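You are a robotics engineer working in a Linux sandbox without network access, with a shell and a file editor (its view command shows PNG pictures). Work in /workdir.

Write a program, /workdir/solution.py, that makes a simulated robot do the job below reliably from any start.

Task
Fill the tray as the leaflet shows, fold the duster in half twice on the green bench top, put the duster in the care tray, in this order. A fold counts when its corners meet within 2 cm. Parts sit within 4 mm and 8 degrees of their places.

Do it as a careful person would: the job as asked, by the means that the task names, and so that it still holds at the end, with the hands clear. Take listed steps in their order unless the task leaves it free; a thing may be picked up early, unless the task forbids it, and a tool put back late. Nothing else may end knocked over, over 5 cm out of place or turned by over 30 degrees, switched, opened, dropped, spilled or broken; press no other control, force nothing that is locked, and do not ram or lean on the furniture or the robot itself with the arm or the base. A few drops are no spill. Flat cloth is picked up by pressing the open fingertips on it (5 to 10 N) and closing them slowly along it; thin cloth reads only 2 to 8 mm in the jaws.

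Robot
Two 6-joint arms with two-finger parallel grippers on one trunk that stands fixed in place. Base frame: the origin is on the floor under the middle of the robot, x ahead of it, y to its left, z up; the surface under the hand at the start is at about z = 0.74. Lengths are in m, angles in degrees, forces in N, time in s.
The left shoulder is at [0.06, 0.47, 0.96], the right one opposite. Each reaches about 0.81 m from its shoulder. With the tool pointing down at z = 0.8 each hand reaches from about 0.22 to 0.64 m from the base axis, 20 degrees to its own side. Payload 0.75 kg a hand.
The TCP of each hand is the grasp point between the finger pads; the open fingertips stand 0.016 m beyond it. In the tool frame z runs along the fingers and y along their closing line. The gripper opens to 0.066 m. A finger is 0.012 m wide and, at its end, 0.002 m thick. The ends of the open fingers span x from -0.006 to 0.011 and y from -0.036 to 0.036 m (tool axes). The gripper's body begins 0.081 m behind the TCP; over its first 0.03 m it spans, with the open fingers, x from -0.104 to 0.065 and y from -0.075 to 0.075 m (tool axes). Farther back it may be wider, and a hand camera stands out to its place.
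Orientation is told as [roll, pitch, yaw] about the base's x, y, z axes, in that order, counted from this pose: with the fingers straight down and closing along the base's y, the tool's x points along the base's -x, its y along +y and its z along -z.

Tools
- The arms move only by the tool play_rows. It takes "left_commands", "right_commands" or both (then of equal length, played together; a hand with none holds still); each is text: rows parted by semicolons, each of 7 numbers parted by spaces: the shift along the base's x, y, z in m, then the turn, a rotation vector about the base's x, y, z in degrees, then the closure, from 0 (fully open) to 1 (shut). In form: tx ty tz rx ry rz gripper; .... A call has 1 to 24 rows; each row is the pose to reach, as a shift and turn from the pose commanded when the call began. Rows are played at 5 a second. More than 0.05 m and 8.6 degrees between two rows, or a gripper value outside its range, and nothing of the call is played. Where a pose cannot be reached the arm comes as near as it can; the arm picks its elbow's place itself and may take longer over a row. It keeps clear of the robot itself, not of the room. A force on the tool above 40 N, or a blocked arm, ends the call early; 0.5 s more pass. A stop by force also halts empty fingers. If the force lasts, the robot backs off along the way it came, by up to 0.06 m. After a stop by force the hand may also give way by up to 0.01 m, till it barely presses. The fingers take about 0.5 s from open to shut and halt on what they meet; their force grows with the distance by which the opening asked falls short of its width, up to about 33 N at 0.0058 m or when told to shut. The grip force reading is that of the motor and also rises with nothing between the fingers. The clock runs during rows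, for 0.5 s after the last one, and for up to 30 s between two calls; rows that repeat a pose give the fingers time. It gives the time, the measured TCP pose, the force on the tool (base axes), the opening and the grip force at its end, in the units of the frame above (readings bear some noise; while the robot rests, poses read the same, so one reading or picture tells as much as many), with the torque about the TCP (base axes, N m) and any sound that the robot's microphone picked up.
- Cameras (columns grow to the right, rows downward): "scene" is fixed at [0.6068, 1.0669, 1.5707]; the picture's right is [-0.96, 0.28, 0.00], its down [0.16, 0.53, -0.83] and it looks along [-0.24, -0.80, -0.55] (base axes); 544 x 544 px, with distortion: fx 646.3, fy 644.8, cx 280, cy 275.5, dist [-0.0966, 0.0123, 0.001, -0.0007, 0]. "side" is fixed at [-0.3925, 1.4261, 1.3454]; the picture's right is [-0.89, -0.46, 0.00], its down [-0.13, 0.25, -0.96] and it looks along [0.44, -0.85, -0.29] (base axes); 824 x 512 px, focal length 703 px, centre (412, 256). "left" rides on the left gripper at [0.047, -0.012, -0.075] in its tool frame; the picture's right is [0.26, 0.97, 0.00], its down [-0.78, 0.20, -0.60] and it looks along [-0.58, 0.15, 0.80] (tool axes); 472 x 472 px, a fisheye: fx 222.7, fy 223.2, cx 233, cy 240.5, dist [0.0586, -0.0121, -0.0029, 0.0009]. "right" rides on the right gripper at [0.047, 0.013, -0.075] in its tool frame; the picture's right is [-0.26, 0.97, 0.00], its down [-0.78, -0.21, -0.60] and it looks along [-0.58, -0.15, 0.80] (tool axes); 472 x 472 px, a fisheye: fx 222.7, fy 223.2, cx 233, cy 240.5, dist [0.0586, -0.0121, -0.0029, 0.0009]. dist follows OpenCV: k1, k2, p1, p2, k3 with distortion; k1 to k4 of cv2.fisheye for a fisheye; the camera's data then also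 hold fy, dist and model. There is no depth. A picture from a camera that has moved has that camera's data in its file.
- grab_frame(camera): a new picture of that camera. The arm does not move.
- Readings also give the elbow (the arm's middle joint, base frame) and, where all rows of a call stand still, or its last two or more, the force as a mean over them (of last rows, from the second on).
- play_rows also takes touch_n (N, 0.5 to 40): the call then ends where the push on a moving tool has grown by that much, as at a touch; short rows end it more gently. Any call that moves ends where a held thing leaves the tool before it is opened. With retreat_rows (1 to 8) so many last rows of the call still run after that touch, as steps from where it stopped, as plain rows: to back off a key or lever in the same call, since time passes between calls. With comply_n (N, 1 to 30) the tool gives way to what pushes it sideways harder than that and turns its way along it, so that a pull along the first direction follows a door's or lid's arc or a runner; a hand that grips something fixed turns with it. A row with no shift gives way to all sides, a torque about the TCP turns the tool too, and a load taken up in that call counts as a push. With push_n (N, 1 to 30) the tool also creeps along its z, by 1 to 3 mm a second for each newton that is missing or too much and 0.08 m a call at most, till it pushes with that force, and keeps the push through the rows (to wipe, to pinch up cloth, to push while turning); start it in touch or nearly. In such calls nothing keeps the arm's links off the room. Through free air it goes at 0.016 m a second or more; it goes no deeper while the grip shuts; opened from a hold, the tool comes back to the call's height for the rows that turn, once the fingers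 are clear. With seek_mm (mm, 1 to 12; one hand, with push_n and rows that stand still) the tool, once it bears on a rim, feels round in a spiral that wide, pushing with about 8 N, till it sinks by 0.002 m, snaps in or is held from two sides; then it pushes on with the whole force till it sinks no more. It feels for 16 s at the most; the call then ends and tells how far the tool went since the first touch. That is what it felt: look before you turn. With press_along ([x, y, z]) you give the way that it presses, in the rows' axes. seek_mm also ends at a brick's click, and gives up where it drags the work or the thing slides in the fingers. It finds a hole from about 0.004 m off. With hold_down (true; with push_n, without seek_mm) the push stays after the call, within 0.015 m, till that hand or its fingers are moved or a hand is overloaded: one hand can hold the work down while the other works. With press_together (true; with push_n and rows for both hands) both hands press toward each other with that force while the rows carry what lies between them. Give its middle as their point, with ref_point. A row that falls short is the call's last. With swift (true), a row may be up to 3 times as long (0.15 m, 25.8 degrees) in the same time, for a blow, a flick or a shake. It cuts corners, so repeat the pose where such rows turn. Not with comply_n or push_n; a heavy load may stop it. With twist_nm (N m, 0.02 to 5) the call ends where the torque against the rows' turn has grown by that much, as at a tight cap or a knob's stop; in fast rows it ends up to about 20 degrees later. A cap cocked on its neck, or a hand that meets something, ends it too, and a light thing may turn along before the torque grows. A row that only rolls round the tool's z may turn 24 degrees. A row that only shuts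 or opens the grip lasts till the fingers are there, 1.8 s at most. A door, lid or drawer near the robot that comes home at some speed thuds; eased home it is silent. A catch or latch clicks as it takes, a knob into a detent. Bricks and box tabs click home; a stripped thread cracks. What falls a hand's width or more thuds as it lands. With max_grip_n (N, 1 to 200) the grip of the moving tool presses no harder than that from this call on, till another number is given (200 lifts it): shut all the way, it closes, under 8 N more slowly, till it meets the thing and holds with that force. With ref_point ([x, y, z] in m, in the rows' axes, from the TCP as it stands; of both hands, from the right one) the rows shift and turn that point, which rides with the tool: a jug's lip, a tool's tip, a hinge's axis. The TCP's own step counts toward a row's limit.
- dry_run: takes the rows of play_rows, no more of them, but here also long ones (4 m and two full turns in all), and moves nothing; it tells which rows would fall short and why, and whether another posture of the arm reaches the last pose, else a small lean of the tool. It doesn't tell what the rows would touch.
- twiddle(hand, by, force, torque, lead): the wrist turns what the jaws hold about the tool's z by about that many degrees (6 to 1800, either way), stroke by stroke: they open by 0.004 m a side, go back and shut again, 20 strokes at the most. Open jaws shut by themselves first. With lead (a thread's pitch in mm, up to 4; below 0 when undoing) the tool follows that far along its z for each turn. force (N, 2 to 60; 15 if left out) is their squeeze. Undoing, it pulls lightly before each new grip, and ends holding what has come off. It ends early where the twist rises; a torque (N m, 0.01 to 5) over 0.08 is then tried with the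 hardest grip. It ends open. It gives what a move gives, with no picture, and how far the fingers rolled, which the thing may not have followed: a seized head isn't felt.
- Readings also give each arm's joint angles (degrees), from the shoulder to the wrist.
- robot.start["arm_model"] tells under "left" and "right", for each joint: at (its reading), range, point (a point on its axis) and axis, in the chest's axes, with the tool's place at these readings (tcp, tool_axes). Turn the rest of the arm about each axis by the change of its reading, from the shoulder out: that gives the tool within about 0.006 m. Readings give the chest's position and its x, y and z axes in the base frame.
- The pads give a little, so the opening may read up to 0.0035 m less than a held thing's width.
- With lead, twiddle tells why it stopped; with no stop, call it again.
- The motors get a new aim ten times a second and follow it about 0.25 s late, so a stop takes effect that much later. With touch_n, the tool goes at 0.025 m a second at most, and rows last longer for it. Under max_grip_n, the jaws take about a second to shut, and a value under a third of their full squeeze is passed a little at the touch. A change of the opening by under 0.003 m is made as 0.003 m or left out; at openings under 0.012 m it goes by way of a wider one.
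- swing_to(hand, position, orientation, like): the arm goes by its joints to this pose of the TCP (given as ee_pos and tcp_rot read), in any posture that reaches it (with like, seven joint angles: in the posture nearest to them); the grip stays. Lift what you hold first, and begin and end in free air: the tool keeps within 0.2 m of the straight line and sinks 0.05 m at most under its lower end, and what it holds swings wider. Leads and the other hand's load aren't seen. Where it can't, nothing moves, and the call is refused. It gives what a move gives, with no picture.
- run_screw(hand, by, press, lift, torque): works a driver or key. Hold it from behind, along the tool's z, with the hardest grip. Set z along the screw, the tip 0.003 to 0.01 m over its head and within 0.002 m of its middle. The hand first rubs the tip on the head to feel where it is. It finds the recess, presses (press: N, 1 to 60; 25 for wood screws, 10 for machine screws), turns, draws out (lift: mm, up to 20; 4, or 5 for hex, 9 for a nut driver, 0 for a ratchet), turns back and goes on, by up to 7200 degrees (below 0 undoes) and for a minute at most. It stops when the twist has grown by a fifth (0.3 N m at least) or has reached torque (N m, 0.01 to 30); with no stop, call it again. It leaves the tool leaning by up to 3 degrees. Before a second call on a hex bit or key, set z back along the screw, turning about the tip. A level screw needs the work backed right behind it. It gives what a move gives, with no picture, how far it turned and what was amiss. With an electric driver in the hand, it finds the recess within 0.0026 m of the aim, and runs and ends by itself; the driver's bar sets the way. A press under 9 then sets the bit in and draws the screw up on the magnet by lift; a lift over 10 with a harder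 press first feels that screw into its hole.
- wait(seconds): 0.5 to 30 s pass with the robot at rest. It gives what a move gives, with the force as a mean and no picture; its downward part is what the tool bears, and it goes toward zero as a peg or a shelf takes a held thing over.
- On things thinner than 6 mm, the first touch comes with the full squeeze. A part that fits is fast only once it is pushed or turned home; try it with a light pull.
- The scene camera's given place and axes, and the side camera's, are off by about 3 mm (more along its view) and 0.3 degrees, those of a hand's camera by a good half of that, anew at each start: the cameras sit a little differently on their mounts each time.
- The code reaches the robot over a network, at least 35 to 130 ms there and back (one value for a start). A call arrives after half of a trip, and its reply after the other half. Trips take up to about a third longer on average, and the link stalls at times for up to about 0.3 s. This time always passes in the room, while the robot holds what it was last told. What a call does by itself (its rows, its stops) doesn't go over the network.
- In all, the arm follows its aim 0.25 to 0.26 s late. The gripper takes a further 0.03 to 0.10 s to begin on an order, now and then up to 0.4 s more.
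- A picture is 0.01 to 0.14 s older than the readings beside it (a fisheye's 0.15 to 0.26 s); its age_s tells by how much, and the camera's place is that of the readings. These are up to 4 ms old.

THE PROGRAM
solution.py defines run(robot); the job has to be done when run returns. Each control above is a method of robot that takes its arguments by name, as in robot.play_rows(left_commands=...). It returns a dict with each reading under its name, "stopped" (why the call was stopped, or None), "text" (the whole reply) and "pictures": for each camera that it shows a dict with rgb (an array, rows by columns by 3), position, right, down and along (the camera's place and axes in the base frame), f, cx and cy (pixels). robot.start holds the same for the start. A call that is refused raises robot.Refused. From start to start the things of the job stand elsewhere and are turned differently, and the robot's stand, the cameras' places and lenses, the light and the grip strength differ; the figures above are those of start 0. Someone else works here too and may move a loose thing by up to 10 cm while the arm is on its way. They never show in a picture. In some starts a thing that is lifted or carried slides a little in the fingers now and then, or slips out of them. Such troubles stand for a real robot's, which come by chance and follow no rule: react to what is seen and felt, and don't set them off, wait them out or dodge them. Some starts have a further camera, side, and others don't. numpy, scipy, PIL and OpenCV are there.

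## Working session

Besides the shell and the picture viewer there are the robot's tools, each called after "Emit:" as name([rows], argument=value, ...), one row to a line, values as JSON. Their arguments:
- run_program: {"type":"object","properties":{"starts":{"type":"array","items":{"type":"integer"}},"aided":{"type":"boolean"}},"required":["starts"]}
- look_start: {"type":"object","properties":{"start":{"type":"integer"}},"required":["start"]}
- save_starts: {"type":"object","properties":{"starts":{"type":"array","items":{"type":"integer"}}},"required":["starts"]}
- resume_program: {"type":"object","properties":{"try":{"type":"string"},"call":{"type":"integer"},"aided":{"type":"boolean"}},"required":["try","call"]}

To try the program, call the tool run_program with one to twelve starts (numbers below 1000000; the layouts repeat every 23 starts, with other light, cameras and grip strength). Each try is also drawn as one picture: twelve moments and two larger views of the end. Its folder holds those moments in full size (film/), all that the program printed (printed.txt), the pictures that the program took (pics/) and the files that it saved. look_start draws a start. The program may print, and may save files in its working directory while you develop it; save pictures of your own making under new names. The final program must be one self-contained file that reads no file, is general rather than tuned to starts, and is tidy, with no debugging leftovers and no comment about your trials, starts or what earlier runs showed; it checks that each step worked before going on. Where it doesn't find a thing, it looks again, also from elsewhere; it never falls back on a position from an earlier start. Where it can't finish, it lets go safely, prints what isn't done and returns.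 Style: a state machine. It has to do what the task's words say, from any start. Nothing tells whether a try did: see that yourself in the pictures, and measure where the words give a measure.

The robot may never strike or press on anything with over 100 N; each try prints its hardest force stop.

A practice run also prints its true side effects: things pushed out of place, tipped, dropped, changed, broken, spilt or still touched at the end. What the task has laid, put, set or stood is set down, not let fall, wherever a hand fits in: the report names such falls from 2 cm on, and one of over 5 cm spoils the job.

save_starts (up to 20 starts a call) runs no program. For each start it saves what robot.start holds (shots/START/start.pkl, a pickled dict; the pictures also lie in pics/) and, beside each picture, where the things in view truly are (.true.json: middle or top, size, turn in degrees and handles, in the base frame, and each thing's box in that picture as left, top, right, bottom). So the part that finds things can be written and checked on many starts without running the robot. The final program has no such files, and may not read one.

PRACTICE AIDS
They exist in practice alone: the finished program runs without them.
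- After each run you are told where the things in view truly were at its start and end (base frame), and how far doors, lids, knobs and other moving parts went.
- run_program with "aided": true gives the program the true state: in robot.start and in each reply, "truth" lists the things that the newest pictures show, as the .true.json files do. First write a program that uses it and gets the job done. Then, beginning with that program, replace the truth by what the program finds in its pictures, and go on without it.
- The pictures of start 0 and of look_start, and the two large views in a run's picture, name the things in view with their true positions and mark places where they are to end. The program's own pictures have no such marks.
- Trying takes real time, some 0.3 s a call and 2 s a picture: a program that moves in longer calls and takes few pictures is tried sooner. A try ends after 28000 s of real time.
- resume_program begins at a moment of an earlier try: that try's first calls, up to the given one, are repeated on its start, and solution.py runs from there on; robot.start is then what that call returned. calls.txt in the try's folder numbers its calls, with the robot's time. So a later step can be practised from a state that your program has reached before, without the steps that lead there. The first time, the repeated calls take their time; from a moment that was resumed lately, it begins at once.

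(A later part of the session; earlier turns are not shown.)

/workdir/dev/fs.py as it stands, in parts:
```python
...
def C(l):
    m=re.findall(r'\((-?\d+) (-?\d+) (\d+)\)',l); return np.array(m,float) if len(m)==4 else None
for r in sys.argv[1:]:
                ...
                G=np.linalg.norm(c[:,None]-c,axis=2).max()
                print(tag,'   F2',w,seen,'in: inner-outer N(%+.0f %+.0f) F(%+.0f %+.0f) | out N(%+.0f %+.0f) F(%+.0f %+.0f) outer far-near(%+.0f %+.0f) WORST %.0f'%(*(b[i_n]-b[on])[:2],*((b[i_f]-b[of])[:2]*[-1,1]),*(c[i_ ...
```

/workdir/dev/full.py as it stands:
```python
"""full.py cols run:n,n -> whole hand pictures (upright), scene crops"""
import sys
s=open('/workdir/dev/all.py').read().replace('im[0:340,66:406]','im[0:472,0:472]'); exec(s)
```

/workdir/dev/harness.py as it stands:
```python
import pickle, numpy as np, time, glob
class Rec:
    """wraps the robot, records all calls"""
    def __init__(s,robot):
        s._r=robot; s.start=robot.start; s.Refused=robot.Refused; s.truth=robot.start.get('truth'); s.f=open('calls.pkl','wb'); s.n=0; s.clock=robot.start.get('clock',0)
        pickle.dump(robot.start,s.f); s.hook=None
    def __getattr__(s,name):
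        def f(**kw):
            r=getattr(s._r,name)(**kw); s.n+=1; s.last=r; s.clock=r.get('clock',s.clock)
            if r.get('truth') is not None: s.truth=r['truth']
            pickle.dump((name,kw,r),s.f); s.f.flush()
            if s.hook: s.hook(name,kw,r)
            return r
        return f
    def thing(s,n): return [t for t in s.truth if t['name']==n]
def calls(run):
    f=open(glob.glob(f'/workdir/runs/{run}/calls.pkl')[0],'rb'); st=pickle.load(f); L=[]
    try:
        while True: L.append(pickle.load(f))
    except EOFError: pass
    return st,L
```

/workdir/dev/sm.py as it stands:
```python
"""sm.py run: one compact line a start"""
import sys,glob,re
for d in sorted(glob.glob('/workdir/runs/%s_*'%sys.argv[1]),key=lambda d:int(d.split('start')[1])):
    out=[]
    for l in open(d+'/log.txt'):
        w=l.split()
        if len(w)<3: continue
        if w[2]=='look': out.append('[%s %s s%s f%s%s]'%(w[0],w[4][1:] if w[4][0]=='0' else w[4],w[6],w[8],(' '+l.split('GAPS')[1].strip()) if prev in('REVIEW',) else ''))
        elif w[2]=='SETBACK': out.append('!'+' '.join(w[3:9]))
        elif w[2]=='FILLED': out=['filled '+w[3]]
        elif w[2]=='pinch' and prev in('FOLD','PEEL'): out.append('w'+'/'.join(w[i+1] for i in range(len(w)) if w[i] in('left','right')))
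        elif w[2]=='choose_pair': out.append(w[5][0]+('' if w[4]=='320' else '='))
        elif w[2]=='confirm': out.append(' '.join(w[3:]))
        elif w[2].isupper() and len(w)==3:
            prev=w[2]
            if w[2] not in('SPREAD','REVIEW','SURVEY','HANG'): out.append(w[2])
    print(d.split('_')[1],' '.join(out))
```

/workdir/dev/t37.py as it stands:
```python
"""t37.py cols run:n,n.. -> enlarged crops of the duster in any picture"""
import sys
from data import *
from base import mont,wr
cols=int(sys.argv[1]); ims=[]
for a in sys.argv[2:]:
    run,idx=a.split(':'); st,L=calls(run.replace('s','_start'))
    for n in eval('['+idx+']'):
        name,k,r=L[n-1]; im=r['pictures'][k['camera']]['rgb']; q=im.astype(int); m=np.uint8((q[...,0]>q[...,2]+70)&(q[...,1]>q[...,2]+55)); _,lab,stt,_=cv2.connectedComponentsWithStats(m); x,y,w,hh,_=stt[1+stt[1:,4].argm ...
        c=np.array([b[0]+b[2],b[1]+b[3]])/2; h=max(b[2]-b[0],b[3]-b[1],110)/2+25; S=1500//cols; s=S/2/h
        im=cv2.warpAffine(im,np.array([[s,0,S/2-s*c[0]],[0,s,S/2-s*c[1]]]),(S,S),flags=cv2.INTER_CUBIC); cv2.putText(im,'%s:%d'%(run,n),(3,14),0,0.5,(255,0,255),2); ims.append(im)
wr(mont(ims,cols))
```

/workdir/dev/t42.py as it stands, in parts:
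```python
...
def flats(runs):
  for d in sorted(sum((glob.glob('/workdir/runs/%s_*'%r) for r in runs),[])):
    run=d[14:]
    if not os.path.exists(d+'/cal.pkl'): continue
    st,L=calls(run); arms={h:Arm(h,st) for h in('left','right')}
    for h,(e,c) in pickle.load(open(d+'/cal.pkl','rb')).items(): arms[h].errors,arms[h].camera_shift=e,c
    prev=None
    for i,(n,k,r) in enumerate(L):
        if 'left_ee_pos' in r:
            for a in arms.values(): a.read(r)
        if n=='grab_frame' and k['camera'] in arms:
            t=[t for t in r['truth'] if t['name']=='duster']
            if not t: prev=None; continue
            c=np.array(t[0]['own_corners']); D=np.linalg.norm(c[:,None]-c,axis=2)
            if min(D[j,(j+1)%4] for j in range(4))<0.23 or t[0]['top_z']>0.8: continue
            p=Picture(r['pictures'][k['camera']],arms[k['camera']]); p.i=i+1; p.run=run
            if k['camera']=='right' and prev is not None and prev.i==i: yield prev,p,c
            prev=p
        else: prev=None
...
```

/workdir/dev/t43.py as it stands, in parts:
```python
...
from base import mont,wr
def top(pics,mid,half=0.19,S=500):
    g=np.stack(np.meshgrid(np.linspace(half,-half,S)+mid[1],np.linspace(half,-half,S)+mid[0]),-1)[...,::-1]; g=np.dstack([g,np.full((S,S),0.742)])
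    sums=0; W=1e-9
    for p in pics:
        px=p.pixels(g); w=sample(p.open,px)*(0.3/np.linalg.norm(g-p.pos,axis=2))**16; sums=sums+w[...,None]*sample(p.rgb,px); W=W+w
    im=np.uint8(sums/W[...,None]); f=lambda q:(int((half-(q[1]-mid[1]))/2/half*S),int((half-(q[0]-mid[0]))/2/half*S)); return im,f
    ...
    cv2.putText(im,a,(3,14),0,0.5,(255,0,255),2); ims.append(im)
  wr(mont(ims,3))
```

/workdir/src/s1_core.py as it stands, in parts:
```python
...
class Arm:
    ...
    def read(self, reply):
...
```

```bash
cd /workdir/dev; cat hp.py; cat t39.py | head -30; python3 sm.py 079 | cut -c1-700
```

```text
"""hp.py cols run[:first[:last]].. -> all hand pictures of runs from a call on"""
import sys,subprocess
from harness import calls
A=[]
for a in sys.argv[2:]:
    w=a.split(':'); st,L=calls(w[0].replace('s','_start')); lo=int(w[1]) if len(w)>1 else 0; hi=int(w[2]) if len(w)>2 else 9999
    A.append(w[0]+':'+','.join(str(i+1) for i,c in enumerate(L) if c[0]=='grab_frame' and c[1]['camera']!='scene' and lo<=i+1<=hi))
subprocess.run(['python3','/workdir/dev/full.py',sys.argv[1]]+A)
"""t39.py cols runs.. -> the flat states before fold 1, contrast raised"""
from tops import *
cols=int(sys.argv[1]); ims=[]
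for a in sys.argv[2:]:
    R=Run(a.replace('s','_start'))
    for i,l in enumerate(R.log):
        if l.endswith(' FOLD') and ' look area' in R.log[i-1] and float(R.log[i-1].split()[4])>0.8:
            n=int(l.split()[0]); P=R.group(n); o=Outline(P); c=[p.corners for p in P if p.corners is not None][0]
            im,px=top(P,o.middle,0.18,0.36*cols/1500); g=im[...,1].astype(np.float32); d=np.clip(128+(cv2.GaussianBlur(g,(0,0),1.5)-cv2.GaussianBlur(g,(0,0),14))*7,0,255)
            im=np.uint8(np.dstack([d]*3))
            for k,q in enumerate(c): cv2.circle(im,px(q),3,(255,0,0),-1); cv2.putText(im,'%d z%.0f'%(k,q[2]*1e3-741),px(q*0.85+0.15*o.middle),0,0.5,(255,0,0),1)
            cv2.putText(im,'%s %+.0f'%(a,(dist(c[0],c[2])-dist(c[1],c[3]))*707),(3,14),0,0.5,(255,0,255),2); ims.append(im)
wr(mont(ims,cols))
start1 [59 .19 s35 f227] DRAG [84 .24 s39 f173] b !right hand out of reach, approached !stopped in row 4 (left hand): [101 .24 s34 f191] f [128 .44 s21 f147] f [160 .49 s36 f187] b [193 .94 s13 f29] f= [220 1.01 s5 f7] SMOOTH [230 1.03 s5 f8] FOLD w2.3/2.1 [256 .50 s7 f10 10:5 32:5] SLIDE [274 .50 s7 f12 10:5 32:4] FOLD w2.3/2.3 [301 .27 s8 f20 10:26 20:15 21:16 30:8 31:29 32:21] PEEL w1.8 [326 .53 s31 f185] DRAG
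start2 [56 .23 s19 f188] DRAG [83 .35 s27 f160] f [112 .43 s13 f183] b= [142 .93 s23 f17] f= [166 .99 s15 f12] SMOOTH [175 1.01 s18 f8] SMOOTH [185 1.01 s18 f8] SMOOTH [196 1.01 s21 f9] b= [221 .96 s12 f13] SMOOTH [231 1.00 s13 f11] SMOOTH [241 .99 s14 f10] SMOOTH [251 1.00 s14 f10] f= !the fingers missed the duster [272 1.00 s14 f12] SMOOTH [283 1.01 s10 f12] SMOOTH [294 1.01 s11 f13] SMOOTH [303 1.02 s11 f10] f= [324 1.01 s13 f14] SMOOTH [334 1.02 s11 f14] SMOOTH [344 1.01 s15 f14] SMOOTH [354 1.02 s13 f13] DRAG
start4 [59 .20 s20 f197] DRAG [82 .29 s33 f217] f [111 .47 s30 f198] b [143 .50 s20 f138] DRAG [165 .46 s30 f133] f [191 .72 s22 f111] b= [219 .86 s26 f31] f= [243 .88 s23 f33] b= [268 .88 s20 f37] f= [288 .89 s22 f27] b= [314 .87 s17 f29] DRAG
start5 [59 .22 s16 f210] DRAG [86 .31 s16 f241] f= [115 .56 s14 f116] DRAG !the fingers missed the duster [133 .56 s13 f115] DRAG [149 .31 s22 f128] f [178 .50 s13 f233] b [209 .93 s24 f23] f= [238 .96 s15 f33] b= [263 .87 s28 f41] f= [289 .91 s13 f27] b= [323 .90 s8 f29] DRAG !the fingers missed the duster
start6 [56 .22 s30 f202] DRAG [79 .29 s18 f218] f [110 .48 s13 f167] b [143 .81 s22 f56] f= [170 1.00 s4 f14] SMOOTH [179 1.04 s4 f11] SMOOTH [189 1.03 s4 f11] FOLD w2.0/2.0 [218 .52 s4 f9 10:5 32:3] SLIDE [235 .50 s11 f13 10:5 32:4] FOLD w2.5/2.5 [262 .27 s5 f18 10:2 20:11 21:12 30:5 31:4 32:15] PEEL w2.5 [283 .27 s20 f168] f [314 .23 s21 f189] f
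start7 [59 .24 s25 f188] DRAG [79 .23 s29 f157] f [109 .59 s21 f115] b= [138 .95 s13 f18] f= [166 .99 s7 f13] SMOOTH [175 1.03 s4 f9] FOLD w1.9/1.9 [201 .52 s5 f7 10:2 32:3] SLIDE [220 .51 s5 f9 10:2 32:1] FOLD w2.5/3.4 [245 .26 s8 f9 10:3 20:5 21:3 30:2 31:3 32:3] PEEL w2.1 [266 .31 s20 f218] b [296 .50 s21 f168] f [320 .31 s24 f150] f
start12 [59 .21 s21 f205] DRAG [81 .36 s19 f245] f= [108 .80 s15 f83] b= [137 .97 s13 f8] f= [166 1.04 s5 f11] FOLD w1.9/2.4 [194 .49 s6 f12 21:8 30:8] SLIDE [210 .49 s11 f9 21:7 30:8] FOLD w2.7/2.4 [237 .25 s10 f6 10:5 20:10 21:9 30:12 31:16 32:18] PEEL w3.2 [259 .33 s24 f208] f [291 .43 s20 f118] b= [318 .91 s14 f32] f=
start16 [56 .23 s24 f205] DRAG [77 .34 s36 f201] f [105 .44 s15 f195] b [134 .84 s11 f42] f= [159 .91 s9 f46] b= [190 .92 s14 f18] f= [220 1.00 s4 f10] FOLD w2.2/2.2 [249 .53 s9 f24 21:13 30:31] SLIDE [267 .52 s10 f19 21:13 30:31] FOLD w2.4/2.4 [301 .29 s13 f19 10:14 20:16 21:18 30:28 31:23 32:19] PEEL w2.2
start18 [59 .22 s32 f205] DRAG [88 .40 s30 f182] b [121 .38 s20 f185] f [149 .53 s23 f152] b [186 .87 s23 f45] f= [212 1.02 s6 f9] SMOOTH [222 1.04 s5 f9] FOLD w1.9/1.9 !right hand out of reach, approached [252 .52 s4 f8 21:4 30:8] SLIDE [269 .52 s5 f10 21:4 30:8] FOLD w2.5/2.9 [296 .27 s9 f21 10:11 20:29 21:20 30:5 31:7 32:26] PEEL w2.4 [317 .30 s16 f167] f
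start20 [56 .21 s19 f204] DRAG [77 .40 s18 f168] f [103 .43 s21 f247] b [138 .91 s22 f46] f= [165 .94 s24 f34] b= [196 .88 s24 f42] f= [221 .94 s31 f28] b= [250 .79 s14 f44] DRAG [270 .29 s17 f170] f [303 .39 s16 f201] f [330 .39 s24 f172] b
start21 [59 .27 s20 f203] DRAG [84 .35 s23 f186] f [113 .37 s1000 f284] b= [137 .99 s5 f14] SMOOTH [147 1.04 s4 f8] SMOOTH [158 1.05 s3 f9] FOLD w1.8/1.8 [183 .54 s7 f15 21:23 30:7] SLIDE [199 .54 s6 f15 21:23 30:6] FOLD w2.8/2.3 !stopped in row 4 (left hand): [232 .26 s8 f15 10:20 20:5 21:20 30:5 31:16 32:6] PEEL !the fingers missed the duster [246 .26 s10 f142] f !the fingers missed the duster [273 .26 s11 f144] f !the fingers missed the duster [300 .26 s12 f146] DRAG [326 .16 s11 f193] DRAG !the fingers missed the duster
start22 [59 .20 s28 f189] DRAG [82 .30 s25 f184] f [114 .36 s21 f159] b [148 .48 s29 f257] f= [176 .98 s3 f15] SMOOTH [185 1.04 s3 f9] FOLD w16.8/2.5 [213 .52 s7 f17 21:7 30:19] SLIDE [231 .46 s25 f29 21:7 30:13] FOLD !the duster no longer lies as [239 .46 s26 f29 21:7 30:13] FOLD !the duster no longer lies as [247 .46 s26 f29 21:7 30:13] FOLD !the duster no longer lies as [255 .46 s26 f29 21:7 30:13] FOLD !the duster no longer lies as [263 .46 s26 f29 21:7 30:13] FOLD !the duster no longer lies as [271 .46 s27 f29 21:7 30:13] FOLD !the duster no longer lies as [279 .46 s27 f29 21:7 30:13] FOLD !the duster no longer lies as [287 .46 s26 f29 21:7 30:13] FOLD !the duster no longer lies as [295
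```

```bash
cd /workdir/dev; sed -i 's/wr(mont(ims,3))/wr(mont([cv2.resize(i,(375,375),interpolation=cv2.INTER_AREA) for i in ims],4))/; s/half=0.19/half=0.2/' t43.py; python3 t43.py 079s4:218 079s4:242 079s4:267 079s4:287 079s5:208 079s5:237 079s5:262 079s5:288 079s20:137 079s20:164 079s20:195 079s20:220 079s2:141 079s2:165 079s2:220 079s2:323
```

```text
(no output)
```

View /workdir/dev/a.png

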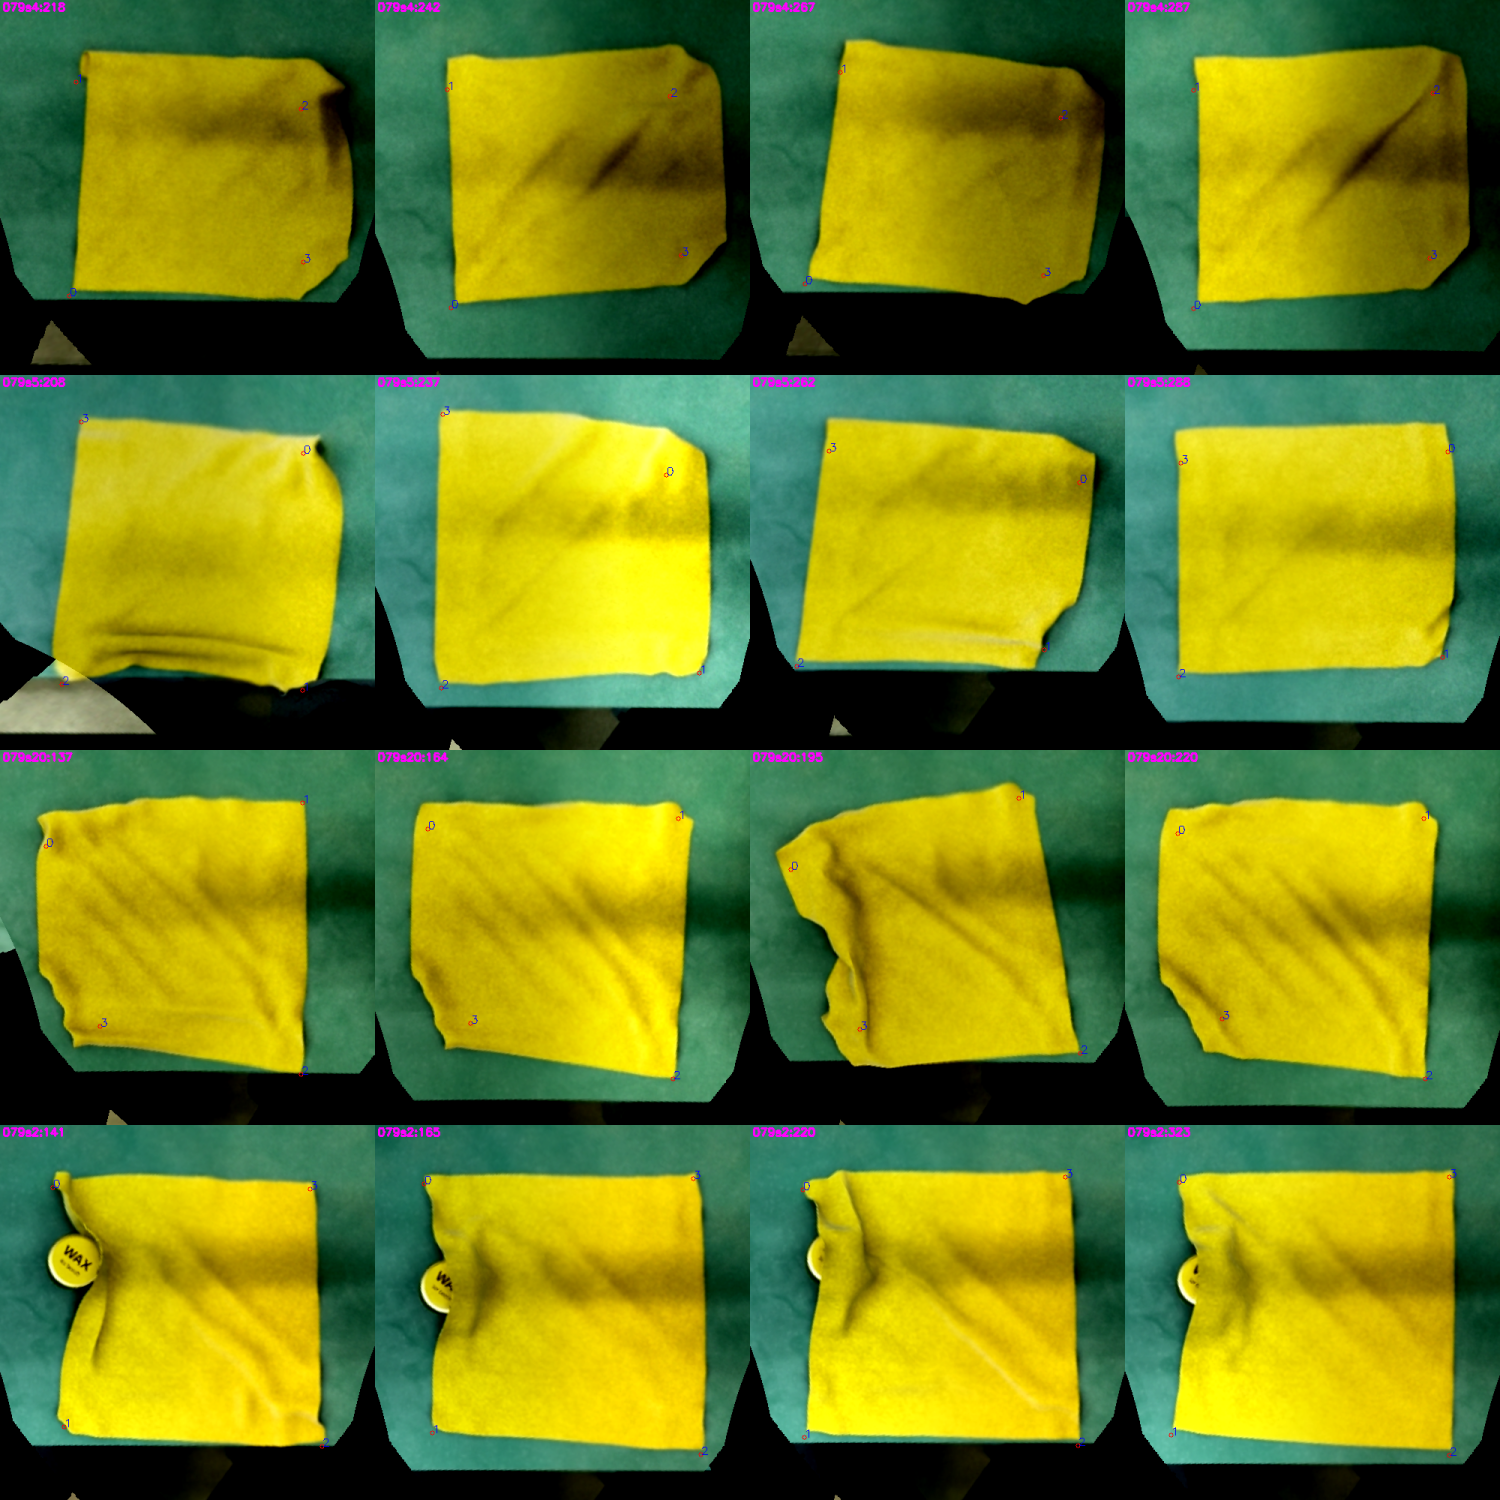

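```bash
cd /workdir; grep -E "TRUE (hanging|look|pinched)|choose_pair|press| pinch " runs/079_start4/log.txt | cut -c1-130 | sed -n 22,60p; cd dev; python3 t37.py 4 079s4:$(grep "TRUE hanging" ../runs/079_start4/log.txt | tail -4 | cut -d' ' -f1 | paste -sd,) 079s20:$(grep "TRUE hanging" ../runs/079_start20/log.txt | sed -n 2,5p | cut -d' ' -f1 | paste -sd,) 079s5:$(grep "TRUE hanging" ../runs/079_start5/log.txt | tail -4 | cut -d' ' -f1 | paste -sd,)
```

```text
165 300    choose_pair most 320 forth
166 304    press [400. 152.]40/0 [445. -76.]18/0
176 324   TRUE pinched ('(410 34 745) (351 154 745) (352 -53 743) (368 -105 754)', 0.39, 0.775)
176 324    pinch left 1.8 [391. 154. 758.] right 2.9 [437. -75. 750.] GAPS 32:56
183 334   TRUE hanging ('(256 89 875) (279 145 1029) (248 -94 989) (275 -126 946)', 0.22, 1.072)
191 349   TRUE look ('(318 114 748) (520 178 746) (456 -93 742) (404 -122 741)', 0.67, 0.759)
191 349    choose_pair most 213 back
192 353    press [338.  82.]5/0 [ 392. -106.]-11/0
202 375   TRUE pinched ('(315 96 744) (521 175 744) (452 -95 745) (389 -106 741)', 0.64, 0.766)
202 375    pinch left 1.8 [333.  81. 755.] right 1.8 [ 382. -103.  751.] GAPS 32:64
209 385   TRUE hanging ('(402 94 1024) (415 122 804) (436 -114 814) (419 -77 1012)', 0.17, 1.054)
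219 403   TRUE look ('(240 127 742) (468 120 743) (440 -120 747) (276 -123 741)', 0.81, 0.761)
219 403    choose_pair most 213 forth
220 407    press [490.  83.]2/2 [ 467. -137.]-26/0
231 430   TRUE pinched ('(231 126 742) (481 107 741) (439 -118 756) (280 -122 741)', 0.75, 0.764)
231 430    pinch left 2.1 [477.  77. 750.] right 2.4 [ 460. -132.  750.] GAPS 
234 435   TRUE hanging ('(284 126 856) (332 122 1051) (295 -99 1078) (297 -122 891)', 0.18, 1.087)
243 452   TRUE look ('(290 130 747) (523 134 743) (516 -104 745) (346 -116 741)', 0.82, 0.757)
243 452    choose_pair most 213 back
244 455    press [309.  96.]5/0 [ 361. -134.]24/0
257 480   TRUE pinched ('(284 107 744) (516 133 743) (509 -106 745) (328 -114 743)', 0.76, 0.767)
257 480    pinch left 1.9 [302.  93. 756.] right 6.2 [ 352. -126.  757.] GAPS 
259 484   TRUE hanging ('(421 118 1055) (444 97 839) (427 -102 882) (419 -92 1052)', 0.2, 1.084)
268 501   TRUE look ('(245 142 742) (471 104 743) (422 -131 747) (254 -113 741)', 0.82, 0.76)
268 501    choose_pair most 213 forth
269 505    press [490.  71.]-4/4 [ 444. -148.]-21/0
277 522   TRUE pinched ('(243 144 742) (465 83 741) (420 -136 759) (258 -108 741)', 0.76, 0.766)
277 522    pinch left 2.4 [481.  67. 748.] right 4.6 [ 439. -146.  752.] GAPS 
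279 526   TRUE hanging ('(303 156 867) (312 117 1066) (303 -101 1075) (296 -93 885)', 0.18, 1.092)
288 542   TRUE look ('(280 149 742) (513 149 744) (510 -106 747) (334 -103 741)', 0.82, 0.757)
288 542    choose_pair most 213 back
289 546    press [299. 115.]-2/0 [322. -77.]-22/0
298 562   TRUE pinched ('(274 125 744) (505 149 743) (498 -102 744) (323 -85 741)', 0.79, 0.769)
298 562    pinch left 1.9 [292. 113. 757.] right 1.8 [314. -75. 755.] GAPS 
305 572   TRUE hanging ('(400 97 1029) (422 127 816) (442 -105 827) (421 -83 1034)', 0.18, 1.061)
314 590   TRUE look ('(238 121 743) (470 111 743) (446 -135 746) (282 -113 741)', 0.81, 0.76)
316 595    press [487.  91.]-40/0
325 609   TRUE pinched ('(249 132 743) (457 103 743) (456 -126 745) (286 -109 741)', 0.81, 0.758)
325 609    pinch left 1.8 [481.  94. 750.] GAPS 
```

View /workdir/dev/a.png

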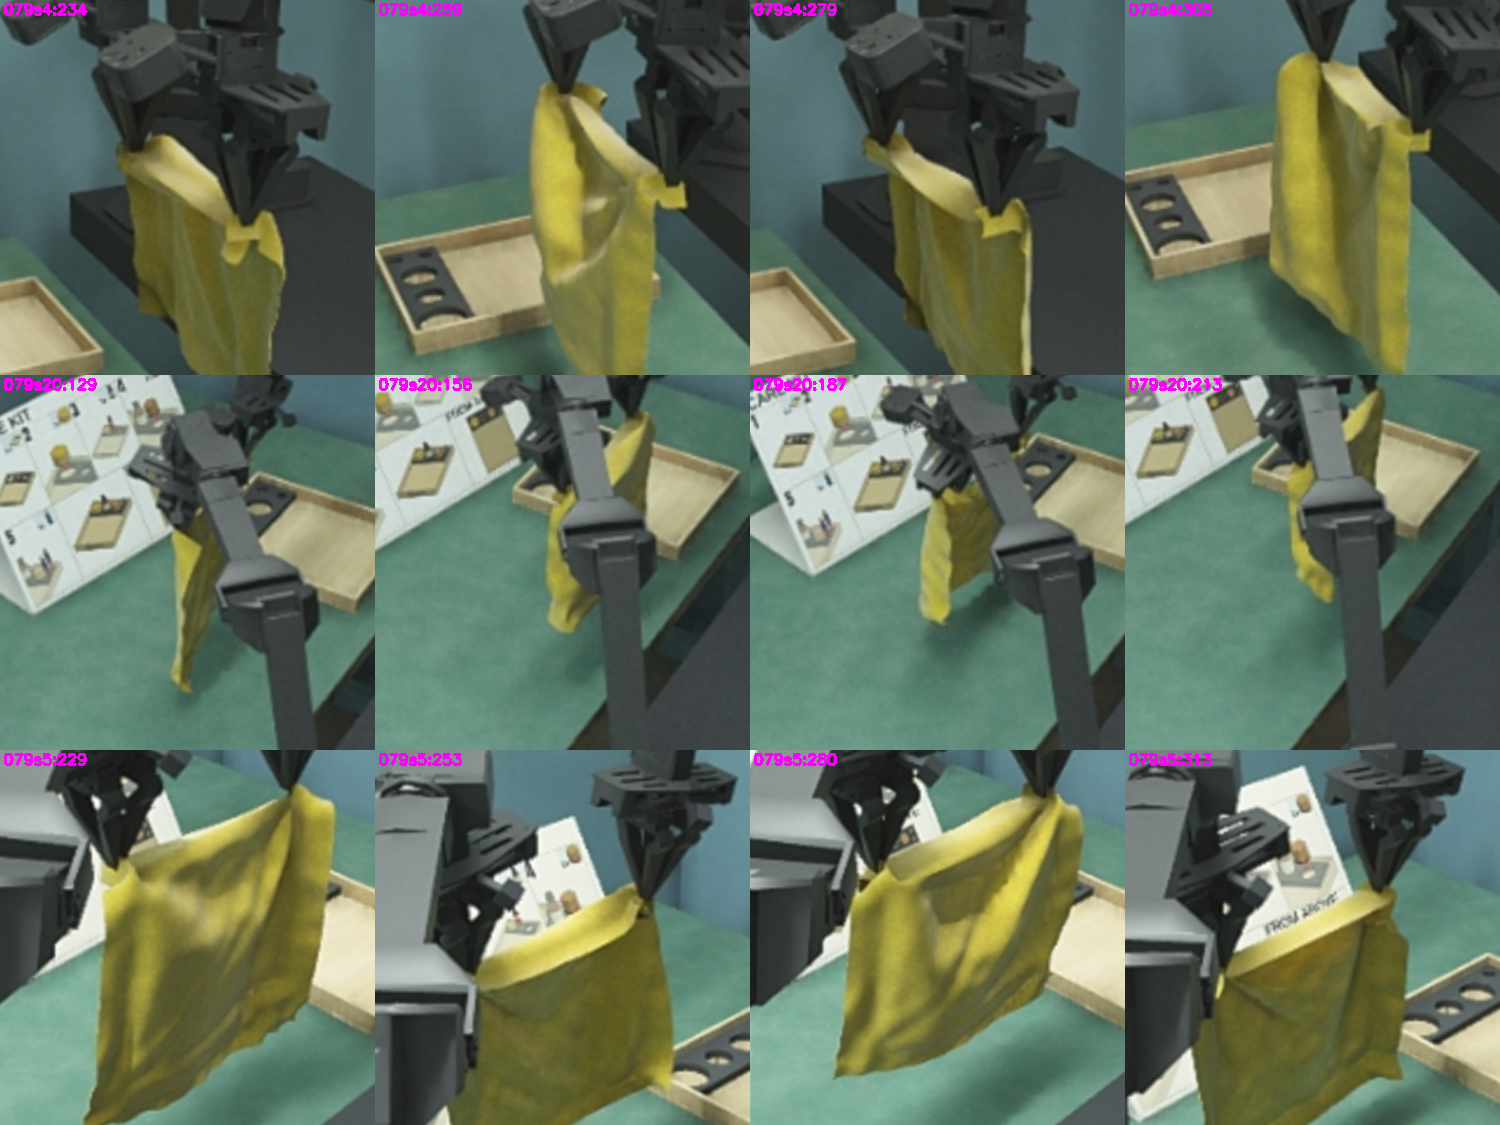

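```bash
cd /workdir/dev; cat > t44.py <<'E'
"""stages of the folds: t44.py 1|2 runs"""
import sys,glob,re,numpy as np
def C(l):
    m=re.findall(r'\((-?\d+) (-?\d+) (\d+)\)',l); return np.array(m,float) if len(m)==4 else None
f=lambda v:'('+' '.join('%+.0f'%x for x in v)+')'
which=int(sys.argv[1])
for r in sys.argv[2:]:
  for d in sorted(glob.glob('/workdir/runs/%s_*'%r),key=lambda d:int(d.split('start')[1])):
    L=open(d+'/log.txt').read().splitlines(); last=None; b=None; top=set()
    for l in L:
        t=l.split()
        if 'TRUE look' in l and C(l) is not None: last=C(l)
        if l.endswith(' FOLD') and last is not None:
            b=last; o=np.argsort(b[:,0]); near,far=o[:2],o[2:]; D=np.linalg.norm(b[:,None,:2]-b[:,:2],axis=2); n=1 if (D+np.eye(4)*999).min()>100 else 2
            if n==1: nr,nl=near[np.argsort(b[near,1])]; fr,fl=far[np.argsort(b[far,1])]; top={nl,nr}; idx=[nl,fl,nr,fr]
            else:
                try: on,of=[[i for i in s if i in top][0] for s in(near,far)]; i_n,i_f=[[i for i in s if i not in top][0] for s in(near,far)]
                except Exception: on,i_n=near; of,i_f=far
                idx=[on,of,i_n,i_f]
            if n!=which: b=None
            else: out='%s:%s %s'%(d[14:].replace('_start','s'),t[0],''.join(map(str,idx))); mid=b[idx[:2]].mean(0); mid2=b[idx[2:]].mean(0)
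        elif b is not None and C(l) is not None and 'TRUE' in l:
            c=C(l)
            if t[3]=='pinched': out+=' moved '+''.join(f((c[i]-b[i])[:2]) for i in idx)
            elif t[3]=='hanging': out+='\n      hang '+''.join(f((c[i]-c[idx[0]])[1:]) for i in idx[1:])
            elif t[3]=='look': print(out,'laid',''.join(f((c[i]-c[idx[0]])[:2]) for i in idx[1:]),'WORST %.0f'%(np.linalg.norm(c[:,None]-c,axis=2).max() if which==2 else max(np.linalg.norm(c[idx[0]]-c[idx[1]]),np.linalg.norm(c[idx[2]]-c[idx[3]])))); b=None
        elif b is not None and t[2]=='press':
            m=np.array(re.findall(r'\[\s*(-?\d+)\.\s+(-?\d+)\.\]',l),float); out+=' aim'+f(m[0]-mid[:2])+f(m[1]-mid2[:2])
        elif b is not None and t[2]=='stroke': out+=' w'+'/'.join(t[3:])
        elif b is not None and t[2]=='pinch':
            m=np.array(re.findall(r'\[\s*(-?\d+)\.\s+(-?\d+)\.\s+(\d+)\.\]',l),float); out+=' tips'+f(m[0,:2]-mid[:2])+f(m[1,:2]-mid2[:2])+' w%s/%s'%(t[4],t[t.index('right')+1])
        elif b is not None and t[2]=='stretch': out+=' span %s/%s pull %s'%(t[4],t[6],t[8])
E
python3 t44.py 2 068 079; python3 t44.py 1 079
```

```text
068s7:237 2130 aim(+22 -12)(+12 -122) moved (+31 +12)(-26 -6)(+26 +10)(-25 -7) tips(+16 -12)(+9 -122) w2.5/7.0
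      hang (-27 +13)(-1 +2)(-16 -11) span 101/94 pull 9.0 laid (+18 -21)(+2 -1)(-10 -17) WORST 28
068s12:217 1023 aim(-6 -26)(+22 -106) moved (+18 -5)(-35 -6)(+20 -10)(-30 -8) tips(-10 -26)(+18 -104) w2.4/2.7
      hang (+13 -5)(-14 -18)(+2 -3) span 89/94 pull 20.1 laid (-1 +7)(-18 -18)(+1 +1) WORST 30
068s13:154 2310 aim(+10 -25)(+28 -117) moved (+33 +7)(-33 -3)(+33 +7)(-31 -3) tips(+12 -30)(+31 -113) w2.6/2.7
      hang (-7 +5)(-4 +0)(+1 +7) span 93/94 pull 5.8 laid (+5 -10)(+0 -6)(+2 -6) WORST 11
068s14:198 2130 aim(+6 -20)(+10 -124) moved (+26 -6)(-31 -3)(+14 -14)(-25 -6) tips(+2 -18)(+7 -124) w2.7/2.3
      hang (-8 +0)(-17 -18)(-20 -15) span 103/94 pull 5.7 laid (+4 -9)(-14 -17)(-13 -20) WORST 24
068s15:288 2310 aim(-1 -2)(+4 -116) moved (+32 +3)(-27 -4)(+29 +2)(-20 -8) tips(+0 -6)(+7 -112) w2.6/2.4
      hang (-7 +6)(+12 -1)(+6 +3) span 95/94 pull 5.6 laid (+5 +2)(+0 +11)(-6 +12) WORST 15
068s17:276 1203 aim(+5 -8)(+18 -118) moved (+31 -6)(-28 -2)(+19 -14)(-25 -4) tips(+7 -10)(+20 -114) w2.4/2.4
      hang (+5 -4)(-16 -24)(+13 -7) span 94/94 pull 5.0 laid (+3 +8)(-20 -13)(+0 +15) WORST 34
068s18:225 1203 aim(+2 -17)(+28 -100) moved (+24 -15)(-42 -2)(+23 -19)(-54 +2) tips(-2 -18)(+25 -99) w2.6/2.7
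      hang (+20 -5)(+2 -20)(+23 +6) span 89/94 pull 23.1 laid (-1 +15)(-18 -2)(+8 +20) WORST 35
068s19:188 2130 aim(+0 -23)(+12 -106) moved (+27 +10)(-48 +7)(+25 +5)(-47 +8) tips(-4 -23)(+8 -108) w2.7/2.7
      hang (+2 +7)(-1 -1)(+6 +4) span 90/94 pull 16.0 laid (-1 -2)(+0 -5)(+0 -1) WORST 5
079s1:274 3021 aim(+6 -24)(+18 -114) w2.3/2.3 moved (+25 +2)(-35 -6)(+26 +3)(-22 -15) tips(-2 -28)(+14 -109) w2.3/2.3
      hang (-7 -7)(-9 -18)(-22 -18) span 85/94 pull 18.2 laid (-5 +0)(-19 -6)(-18 -22) WORST 29
079s6:235 3021 aim(+4 -23)(+22 -115) w2.5/2.5 moved (+27 +4)(-34 +3)(+24 +3)(-33 +3) tips(+0 -22)(+20 -116) w2.5/2.5
      hang (-1 -6)(+0 -16)(+1 -6) span 94/94 pull 5.4 laid (-3 -2)(-14 -5)(-2 -3) WORST 15
079s7:220 3021 aim(+8 -22)(+16 -123) w2.5/3.6 moved (+27 +2)(-37 +2)(+28 +3)(-36 +1) tips(+2 -24)(+11 -125) w2.5/3.4
      hang (+4 -6)(-1 -6)(+0 -9) span 101/94 pull 8.7 laid (-1 +1)(+1 -3)(-2 -2) WORST 5
079s12:210 2310 aim(+2 -11)(+18 -106) w5.9/2.4 w2.7/2.7 moved (+27 +6)(-34 -5)(+27 +7)(-34 -4) tips(-4 -11)(+16 -104) w2.7/2.4
      hang (-19 -2)(-4 -6)(-7 -2) span 93/94 pull 7.8 laid (+3 -15)(-3 +0)(+1 -3) WORST 18
079s16:267 2310 aim(-1 -10)(+34 -120) w7.4/2.4 w2.6/7.0 w7.0/6.7 moved (+24 -12)(-23 -12)(+22 -11)(-18 -13) tips(-4 -12)(+38 -116) w2.4/2.4
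      hang (-11 -3)(+3 -17)(+18 -2) span 93/94 pull 5.8 laid (-3 -16)(-16 +3)(-5 +12) WORST 28
079s18:269 0132 aim(+6 -24)(+12 -126) w2.5/2.9 moved (+34 +1)(-27 -2)(+33 -1)(-19 -3) tips(+8 -30)(+18 -120) w2.5/2.9
      hang (-2 -5)(-3 -3)(-7 -24) span 93/94 pull 5.8 laid (-6 -3)(-1 -1)(-24 -12) WORST 29
079s21:199 0132 aim(-6 -12)(+16 -124) w6.4/2.5 w6.0/2.5 w2.8/2.3 moved (+27 +4)(-41 +2)(+28 +3)(-37 -2) tips(-12 -14)(+10 -118) w2.8/2.3
      hang (-20 -5)(-9 -9)(+3 +0) span 95/94 pull 11.8 laid (+0 -19)(-3 -3)(+2 +1) WORST 20
079s22:231 2310 laid (+230 +91)(+7 -1)(+242 +86) WORST 257
079s22:239 2310 laid (+230 +91)(+7 -1)(+242 +86) WORST 257
079s22:247 2310 laid (+230 +91)(+7 -1)(+242 +86) WORST 257
079s22:255 2310 laid (+230 +91)(+7 -1)(+242 +86) WORST 257
079s22:263 2310 laid (+230 +91)(+7 -1)(+242 +86) WORST 257
079s22:271 2310 laid (+230 +91)(+7 -1)(+242 +86) WORST 257
079s22:279 2310 laid (+230 +91)(+7 -1)(+242 +86) WORST 257
079s22:287 2310 laid (+230 +91)(+7 -1)(+242 +86) WORST 257
079s22:295 2310 laid (+230 +91)(+7 -1)(+242 +86) WORST 257
079s22:303 2310 laid (+230 +91)(+7 -1)(+242 +86) WORST 257
079s22:311 2310 laid (+230 +91)(+7 -1)(+242 +86) WORST 257
079s22:319 2310 laid (+230 +91)(+7 -1)(+242 +86) WORST 257
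079s22:327 2310 laid (+230 +91)(+7 -1)(+242 +86) WORST 257
079s22:335 2310 laid (+230 +91)(+7 -1)(+242 +86) WORST 257
079s22:343 2310 laid (+230 +91)(+7 -1)(+242 +86) WORST 257
079s22:351 2310 laid (+230 +91)(+7 -1)(+242 +86) WORST 257
079s22:359 2310 laid (+230 +91)(+7 -1)(+242 +86) WORST 257
079s22:367 2310 laid (+230 +91)(+7 -1)(+242 +86) WORST 257
079s22:375 2310 laid (+230 +91)(+7 -1)(+242 +86) WORST 257
079s22:383 2310 laid (+230 +91)(+7 -1)(+242 +86) WORST 257
079s22:391 2310 laid (+230 +91)(+7 -1)(+242 +86) WORST 257
079s22:399 2310 laid (+230 +91)(+7 -1)(+242 +86) WORST 257
079s22:407 2310 laid (+230 +91)(+7 -1)(+242 +86) WORST 257
079s22:415 2310 laid (+230 +91)(+7 -1)(+242 +86) WORST 257
079s22:423 2310 laid (+230 +91)(+7 -1)(+242 +86) WORST 257
079s22:431 2310 laid (+230 +91)(+7 -1)(+242 +86) WORST 257
079s22:439 2310 laid (+230 +91)(+7 -1)(+242 +86) WORST 257
079s22:447 2310 laid (+230 +91)(+7 -1)(+242 +86) WORST 257
079s22:455 2310 laid (+230 +91)(+7 -1)(+242 +86) WORST 257
079s22:463 2310 laid (+230 +91)(+7 -1)(+242 +86) WORST 257
079s22:471 2310 laid (+230 +91)(+7 -1)(+242 +86) WORST 257
079s22:479 2310 laid (+230 +91)(+7 -1)(+242 +86) WORST 257
079s22:487 2310 laid (+230 +91)(+7 -1)(+242 +86) WORST 257
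079s22:495 2310 laid (+230 +91)(+7 -1)(+242 +86) WORST 257
079s22:503 2310 laid (+230 +91)(+7 -1)(+242 +86) WORST 257
079s22:511 2310 laid (+230 +91)(+7 -1)(+242 +86) WORST 257
079s22:519 2310 laid (+230 +91)(+7 -1)(+242 +86) WORST 257
079s22:527 2310 laid (+230 +91)(+7 -1)(+242 +86) WORST 257
079s22:535 2310 laid (+230 +91)(+7 -1)(+242 +86) WORST 257
079s22:543 2310 laid (+230 +91)(+7 -1)(+242 +86) WORST 257
079s22:551 2310 laid (+230 +91)(+7 -1)(+242 +86) WORST 257
079s22:559 2310 laid (+230 +91)(+7 -1)(+242 +86) WORST 257
079s22:567 2310 laid (+230 +91)(+7 -1)(+242 +86) WORST 257
079s22:575 2310 laid (+230 +91)(+7 -1)(+242 +86) WORST 257
079s22:583 2310 laid (+230 +91)(+7 -1)(+242 +86) WORST 257
079s22:591 2310 laid (+230 +91)(+7 -1)(+242 +86) WORST 257
079s22:599 2310 laid (+230 +91)(+7 -1)(+242 +86) WORST 257
079s22:607 2310 laid (+230 +91)(+7 -1)(+242 +86) WORST 257
079s22:615 2310 laid (+230 +91)(+7 -1)(+242 +86) WORST 257
079s22:623 2310 laid (+230 +91)(+7 -1)(+242 +86) WORST 257
079s22:631 2310 laid (+230 +91)(+7 -1)(+242 +86) WORST 257
079s22:639 2310 laid (+230 +91)(+7 -1)(+242 +86) WORST 257
079s1:230 0132 aim(+4 -11)(+6 +13) w2.3/2.1 moved (+26 +2)(-35 -2)(+27 +0)(-34 -3) tips(+0 -9)(+3 +11) w2.3/2.1
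      hang (-7 +2)(-289 +3)(-292 +4) span 263/264 pull 5.9 laid (+3 -4)(+1 -291)(+0 -294) WORST 5
079s6:189 0132 aim(+2 -18)(+1 +4) w2.0/2.0 moved (+30 -1)(-33 +3)(+29 -5)(-32 +2) tips(-4 -16)(-1 +1) w2.0/2.0
      hang (-6 -2)(-285 +3)(-293 +3) span 266/264 pull 4.2 laid (-2 -5)(-2 -291)(-1 -294) WORST 5
079s7:175 0132 aim(+4 -10)(+9 +10) w10.8/1.9 w2.1/1.9 moved (+29 -1)(-34 +2)(+32 -2)(-33 +2) tips(+2 -10)(+6 +8) w1.9/1.9
      hang (-3 -1)(-285 +3)(-288 +4) span 266/264 pull 7.0 laid (+2 +0)(+2 -292)(+4 -290) WORST 3
079s12:166 3021 aim(-6 -4)(+4 +18) w6.2/2.4 w1.9/2.4 moved (+29 -1)(-38 +5)(+29 -3)(-31 +4) tips(-8 -3)(+1 +18) w1.9/2.4
      hang (-1 -5)(-290 -2)(-288 -1) span 271/264 pull 6.0 laid (-8 -1)(-12 -293)(-11 -296) WORST 8
079s16:220 3021 aim(+5 -14)(+7 +11) w6.7/2.4 w2.2/2.4 moved (+32 -1)(-15 -7)(+28 -2)(-35 -7) tips(+2 -12)(+2 +8) w2.2/2.2
      hang (-12 -28)(-287 -17)(-295 -17) span 264/264 pull 6.3 laid (-29 -12)(-9 -290)(-7 -302) WORST 31
079s18:222 1203 aim(+6 -12)(+5 +10) w1.9/1.9 moved (+32 -2)(-34 -1)(+30 -3)(-34 +1) tips(+0 -10)(+2 +7) w1.9/1.9
      hang (+6 +0)(-284 +1)(-280 +0) span 264/264 pull 5.0 laid (+0 +4)(+5 -290)(+4 -288) WORST 8
079s21:158 1203 aim(-4 -12)(-2 +12) w1.8/1.8 moved (+32 +2)(-27 -6)(+28 +1)(-34 -6) tips(-8 -11)(-8 +8) w1.8/1.8
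      hang (-12 -22)(-291 -6)(-293 -2) span 269/264 pull 4.6 laid (-21 -8)(-19 -294)(-18 -301) WORST 23
079s22:185 3021 aim(-8 -9)(-2 +20) w17.3/2.5 w17.0/2.5 w17.0/2.5 moved (+19 -6)(-27 -2)(+32 -5)(-33 -2) tips(-12 -7)(-5 +18) w16.8/2.5
      hang (-5 +5)(-294 -4)(-288 -2) span 263/264 pull 4.1 laid (+18 +5)(+1 -295)(+2 -288) WORST 19
```

```bash
cd /workdir; for s in 079_start20 079_start5 068_start22; do grep -E "TRUE (look)|choose_pair" runs/$s/log.txt | cut -c1-130 | tail -14 | sed 's/TRUE look//'; echo; done
```

```text
138 247    choose_pair most 213 forth
165 306    ('(571 146 741) (582 -121 741) (305 -116 741) (364 100 741)', 0.88, 0.754)
165 306    choose_pair most 213 back
196 360    ('(486 164 742) (562 -79 741) (290 -145 741) (315 90 741)', 0.83, 0.775)
196 360    choose_pair most 213 forth
221 415    ('(572 148 741) (588 -114 741) (311 -116 741) (375 101 741)', 0.88, 0.755)
221 415    choose_pair most 213 back
250 466    ('(504 114 745) (557 -95 741) (294 -52 741) (320 115 741)', 0.75, 0.774)
270 506    ('(469 63 744) (357 58 749) (428 -103 746) (453 87 743)', 0.28, 0.776)
270 506    choose_pair most 320 forth
303 564    ('(634 84 741) (549 126 761) (607 -82 749) (523 23 751)', 0.36, 0.77)
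303 564    choose_pair most 320 forth
330 614    ('(520 11 743) (535 51 768) (455 55 779) (557 -162 745)', 0.36, 0.779)
330 614    choose_pair most 320 back

133 235    ('(251 -152 749) (502 -92 740) (521 133 741) (535 -125 741)', 0.54, 0.753)
149 268    ('(346 -109 748) (337 92 748) (384 177 741) (315 33 741)', 0.3, 0.78)
149 268    choose_pair most 320 forth
178 320    ('(562 -139 741) (360 40 749) (530 231 741) (411 35 741)', 0.48, 0.762)
178 320    choose_pair most 320 back
209 382    ('(473 -126 741) (220 -125 737) (226 132 740) (506 111 741)', 0.88, 0.766)
209 382    choose_pair most 213 forth
238 434    ('(482 -100 747) (271 -135 749) (255 140 741) (547 138 741)', 0.91, 0.76)
238 434    choose_pair most 213 back
263 479    ('(435 -139 744) (256 -101 741) (239 163 741) (468 128 741)', 0.82, 0.76)
263 479    choose_pair most 213 forth
289 532    ('(522 -140 741) (303 -134 750) (282 147 741) (510 145 741)', 0.86, 0.75)
289 532    choose_pair most 213 back
323 595    ('(451 -161 743) (229 -136 746) (245 152 741) (474 118 741)', 0.86, 0.751)

172 312    ('(382 227 741) (429 22 741) (415 -127 741) (321 -2 741)', 0.35, 0.774)
172 312    choose_pair most 320 forth
195 355    ('(532 273 753) (366 70 752) (520 -127 741) (437 66 756)', 0.46, 0.771)
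195 355    choose_pair most 213 back
222 402    ('(235 123 750) (208 -128 713) (481 -170 741) (436 -8 743)', 0.72, 0.762)
222 402    choose_pair most 213 forth
255 458    ('(252 54 752) (292 -125 754) (567 -79 741) (520 61 745)', 0.74, 0.763)
255 458    choose_pair most 213 forth
289 521    ('(266 86 749) (269 -93 754) (549 -109 741) (534 41 742)', 0.73, 0.761)
289 521    choose_pair most 213 back
318 572    ('(243 114 755) (231 -139 750) (522 -157 741) (492 5 741)', 0.79, 0.765)
318 572    choose_pair most 213 forth
348 625    ('(258 78 749) (266 -111 750) (552 -110 741) (520 40 750)', 0.73, 0.766)
348 625    choose_pair most 213 back
```

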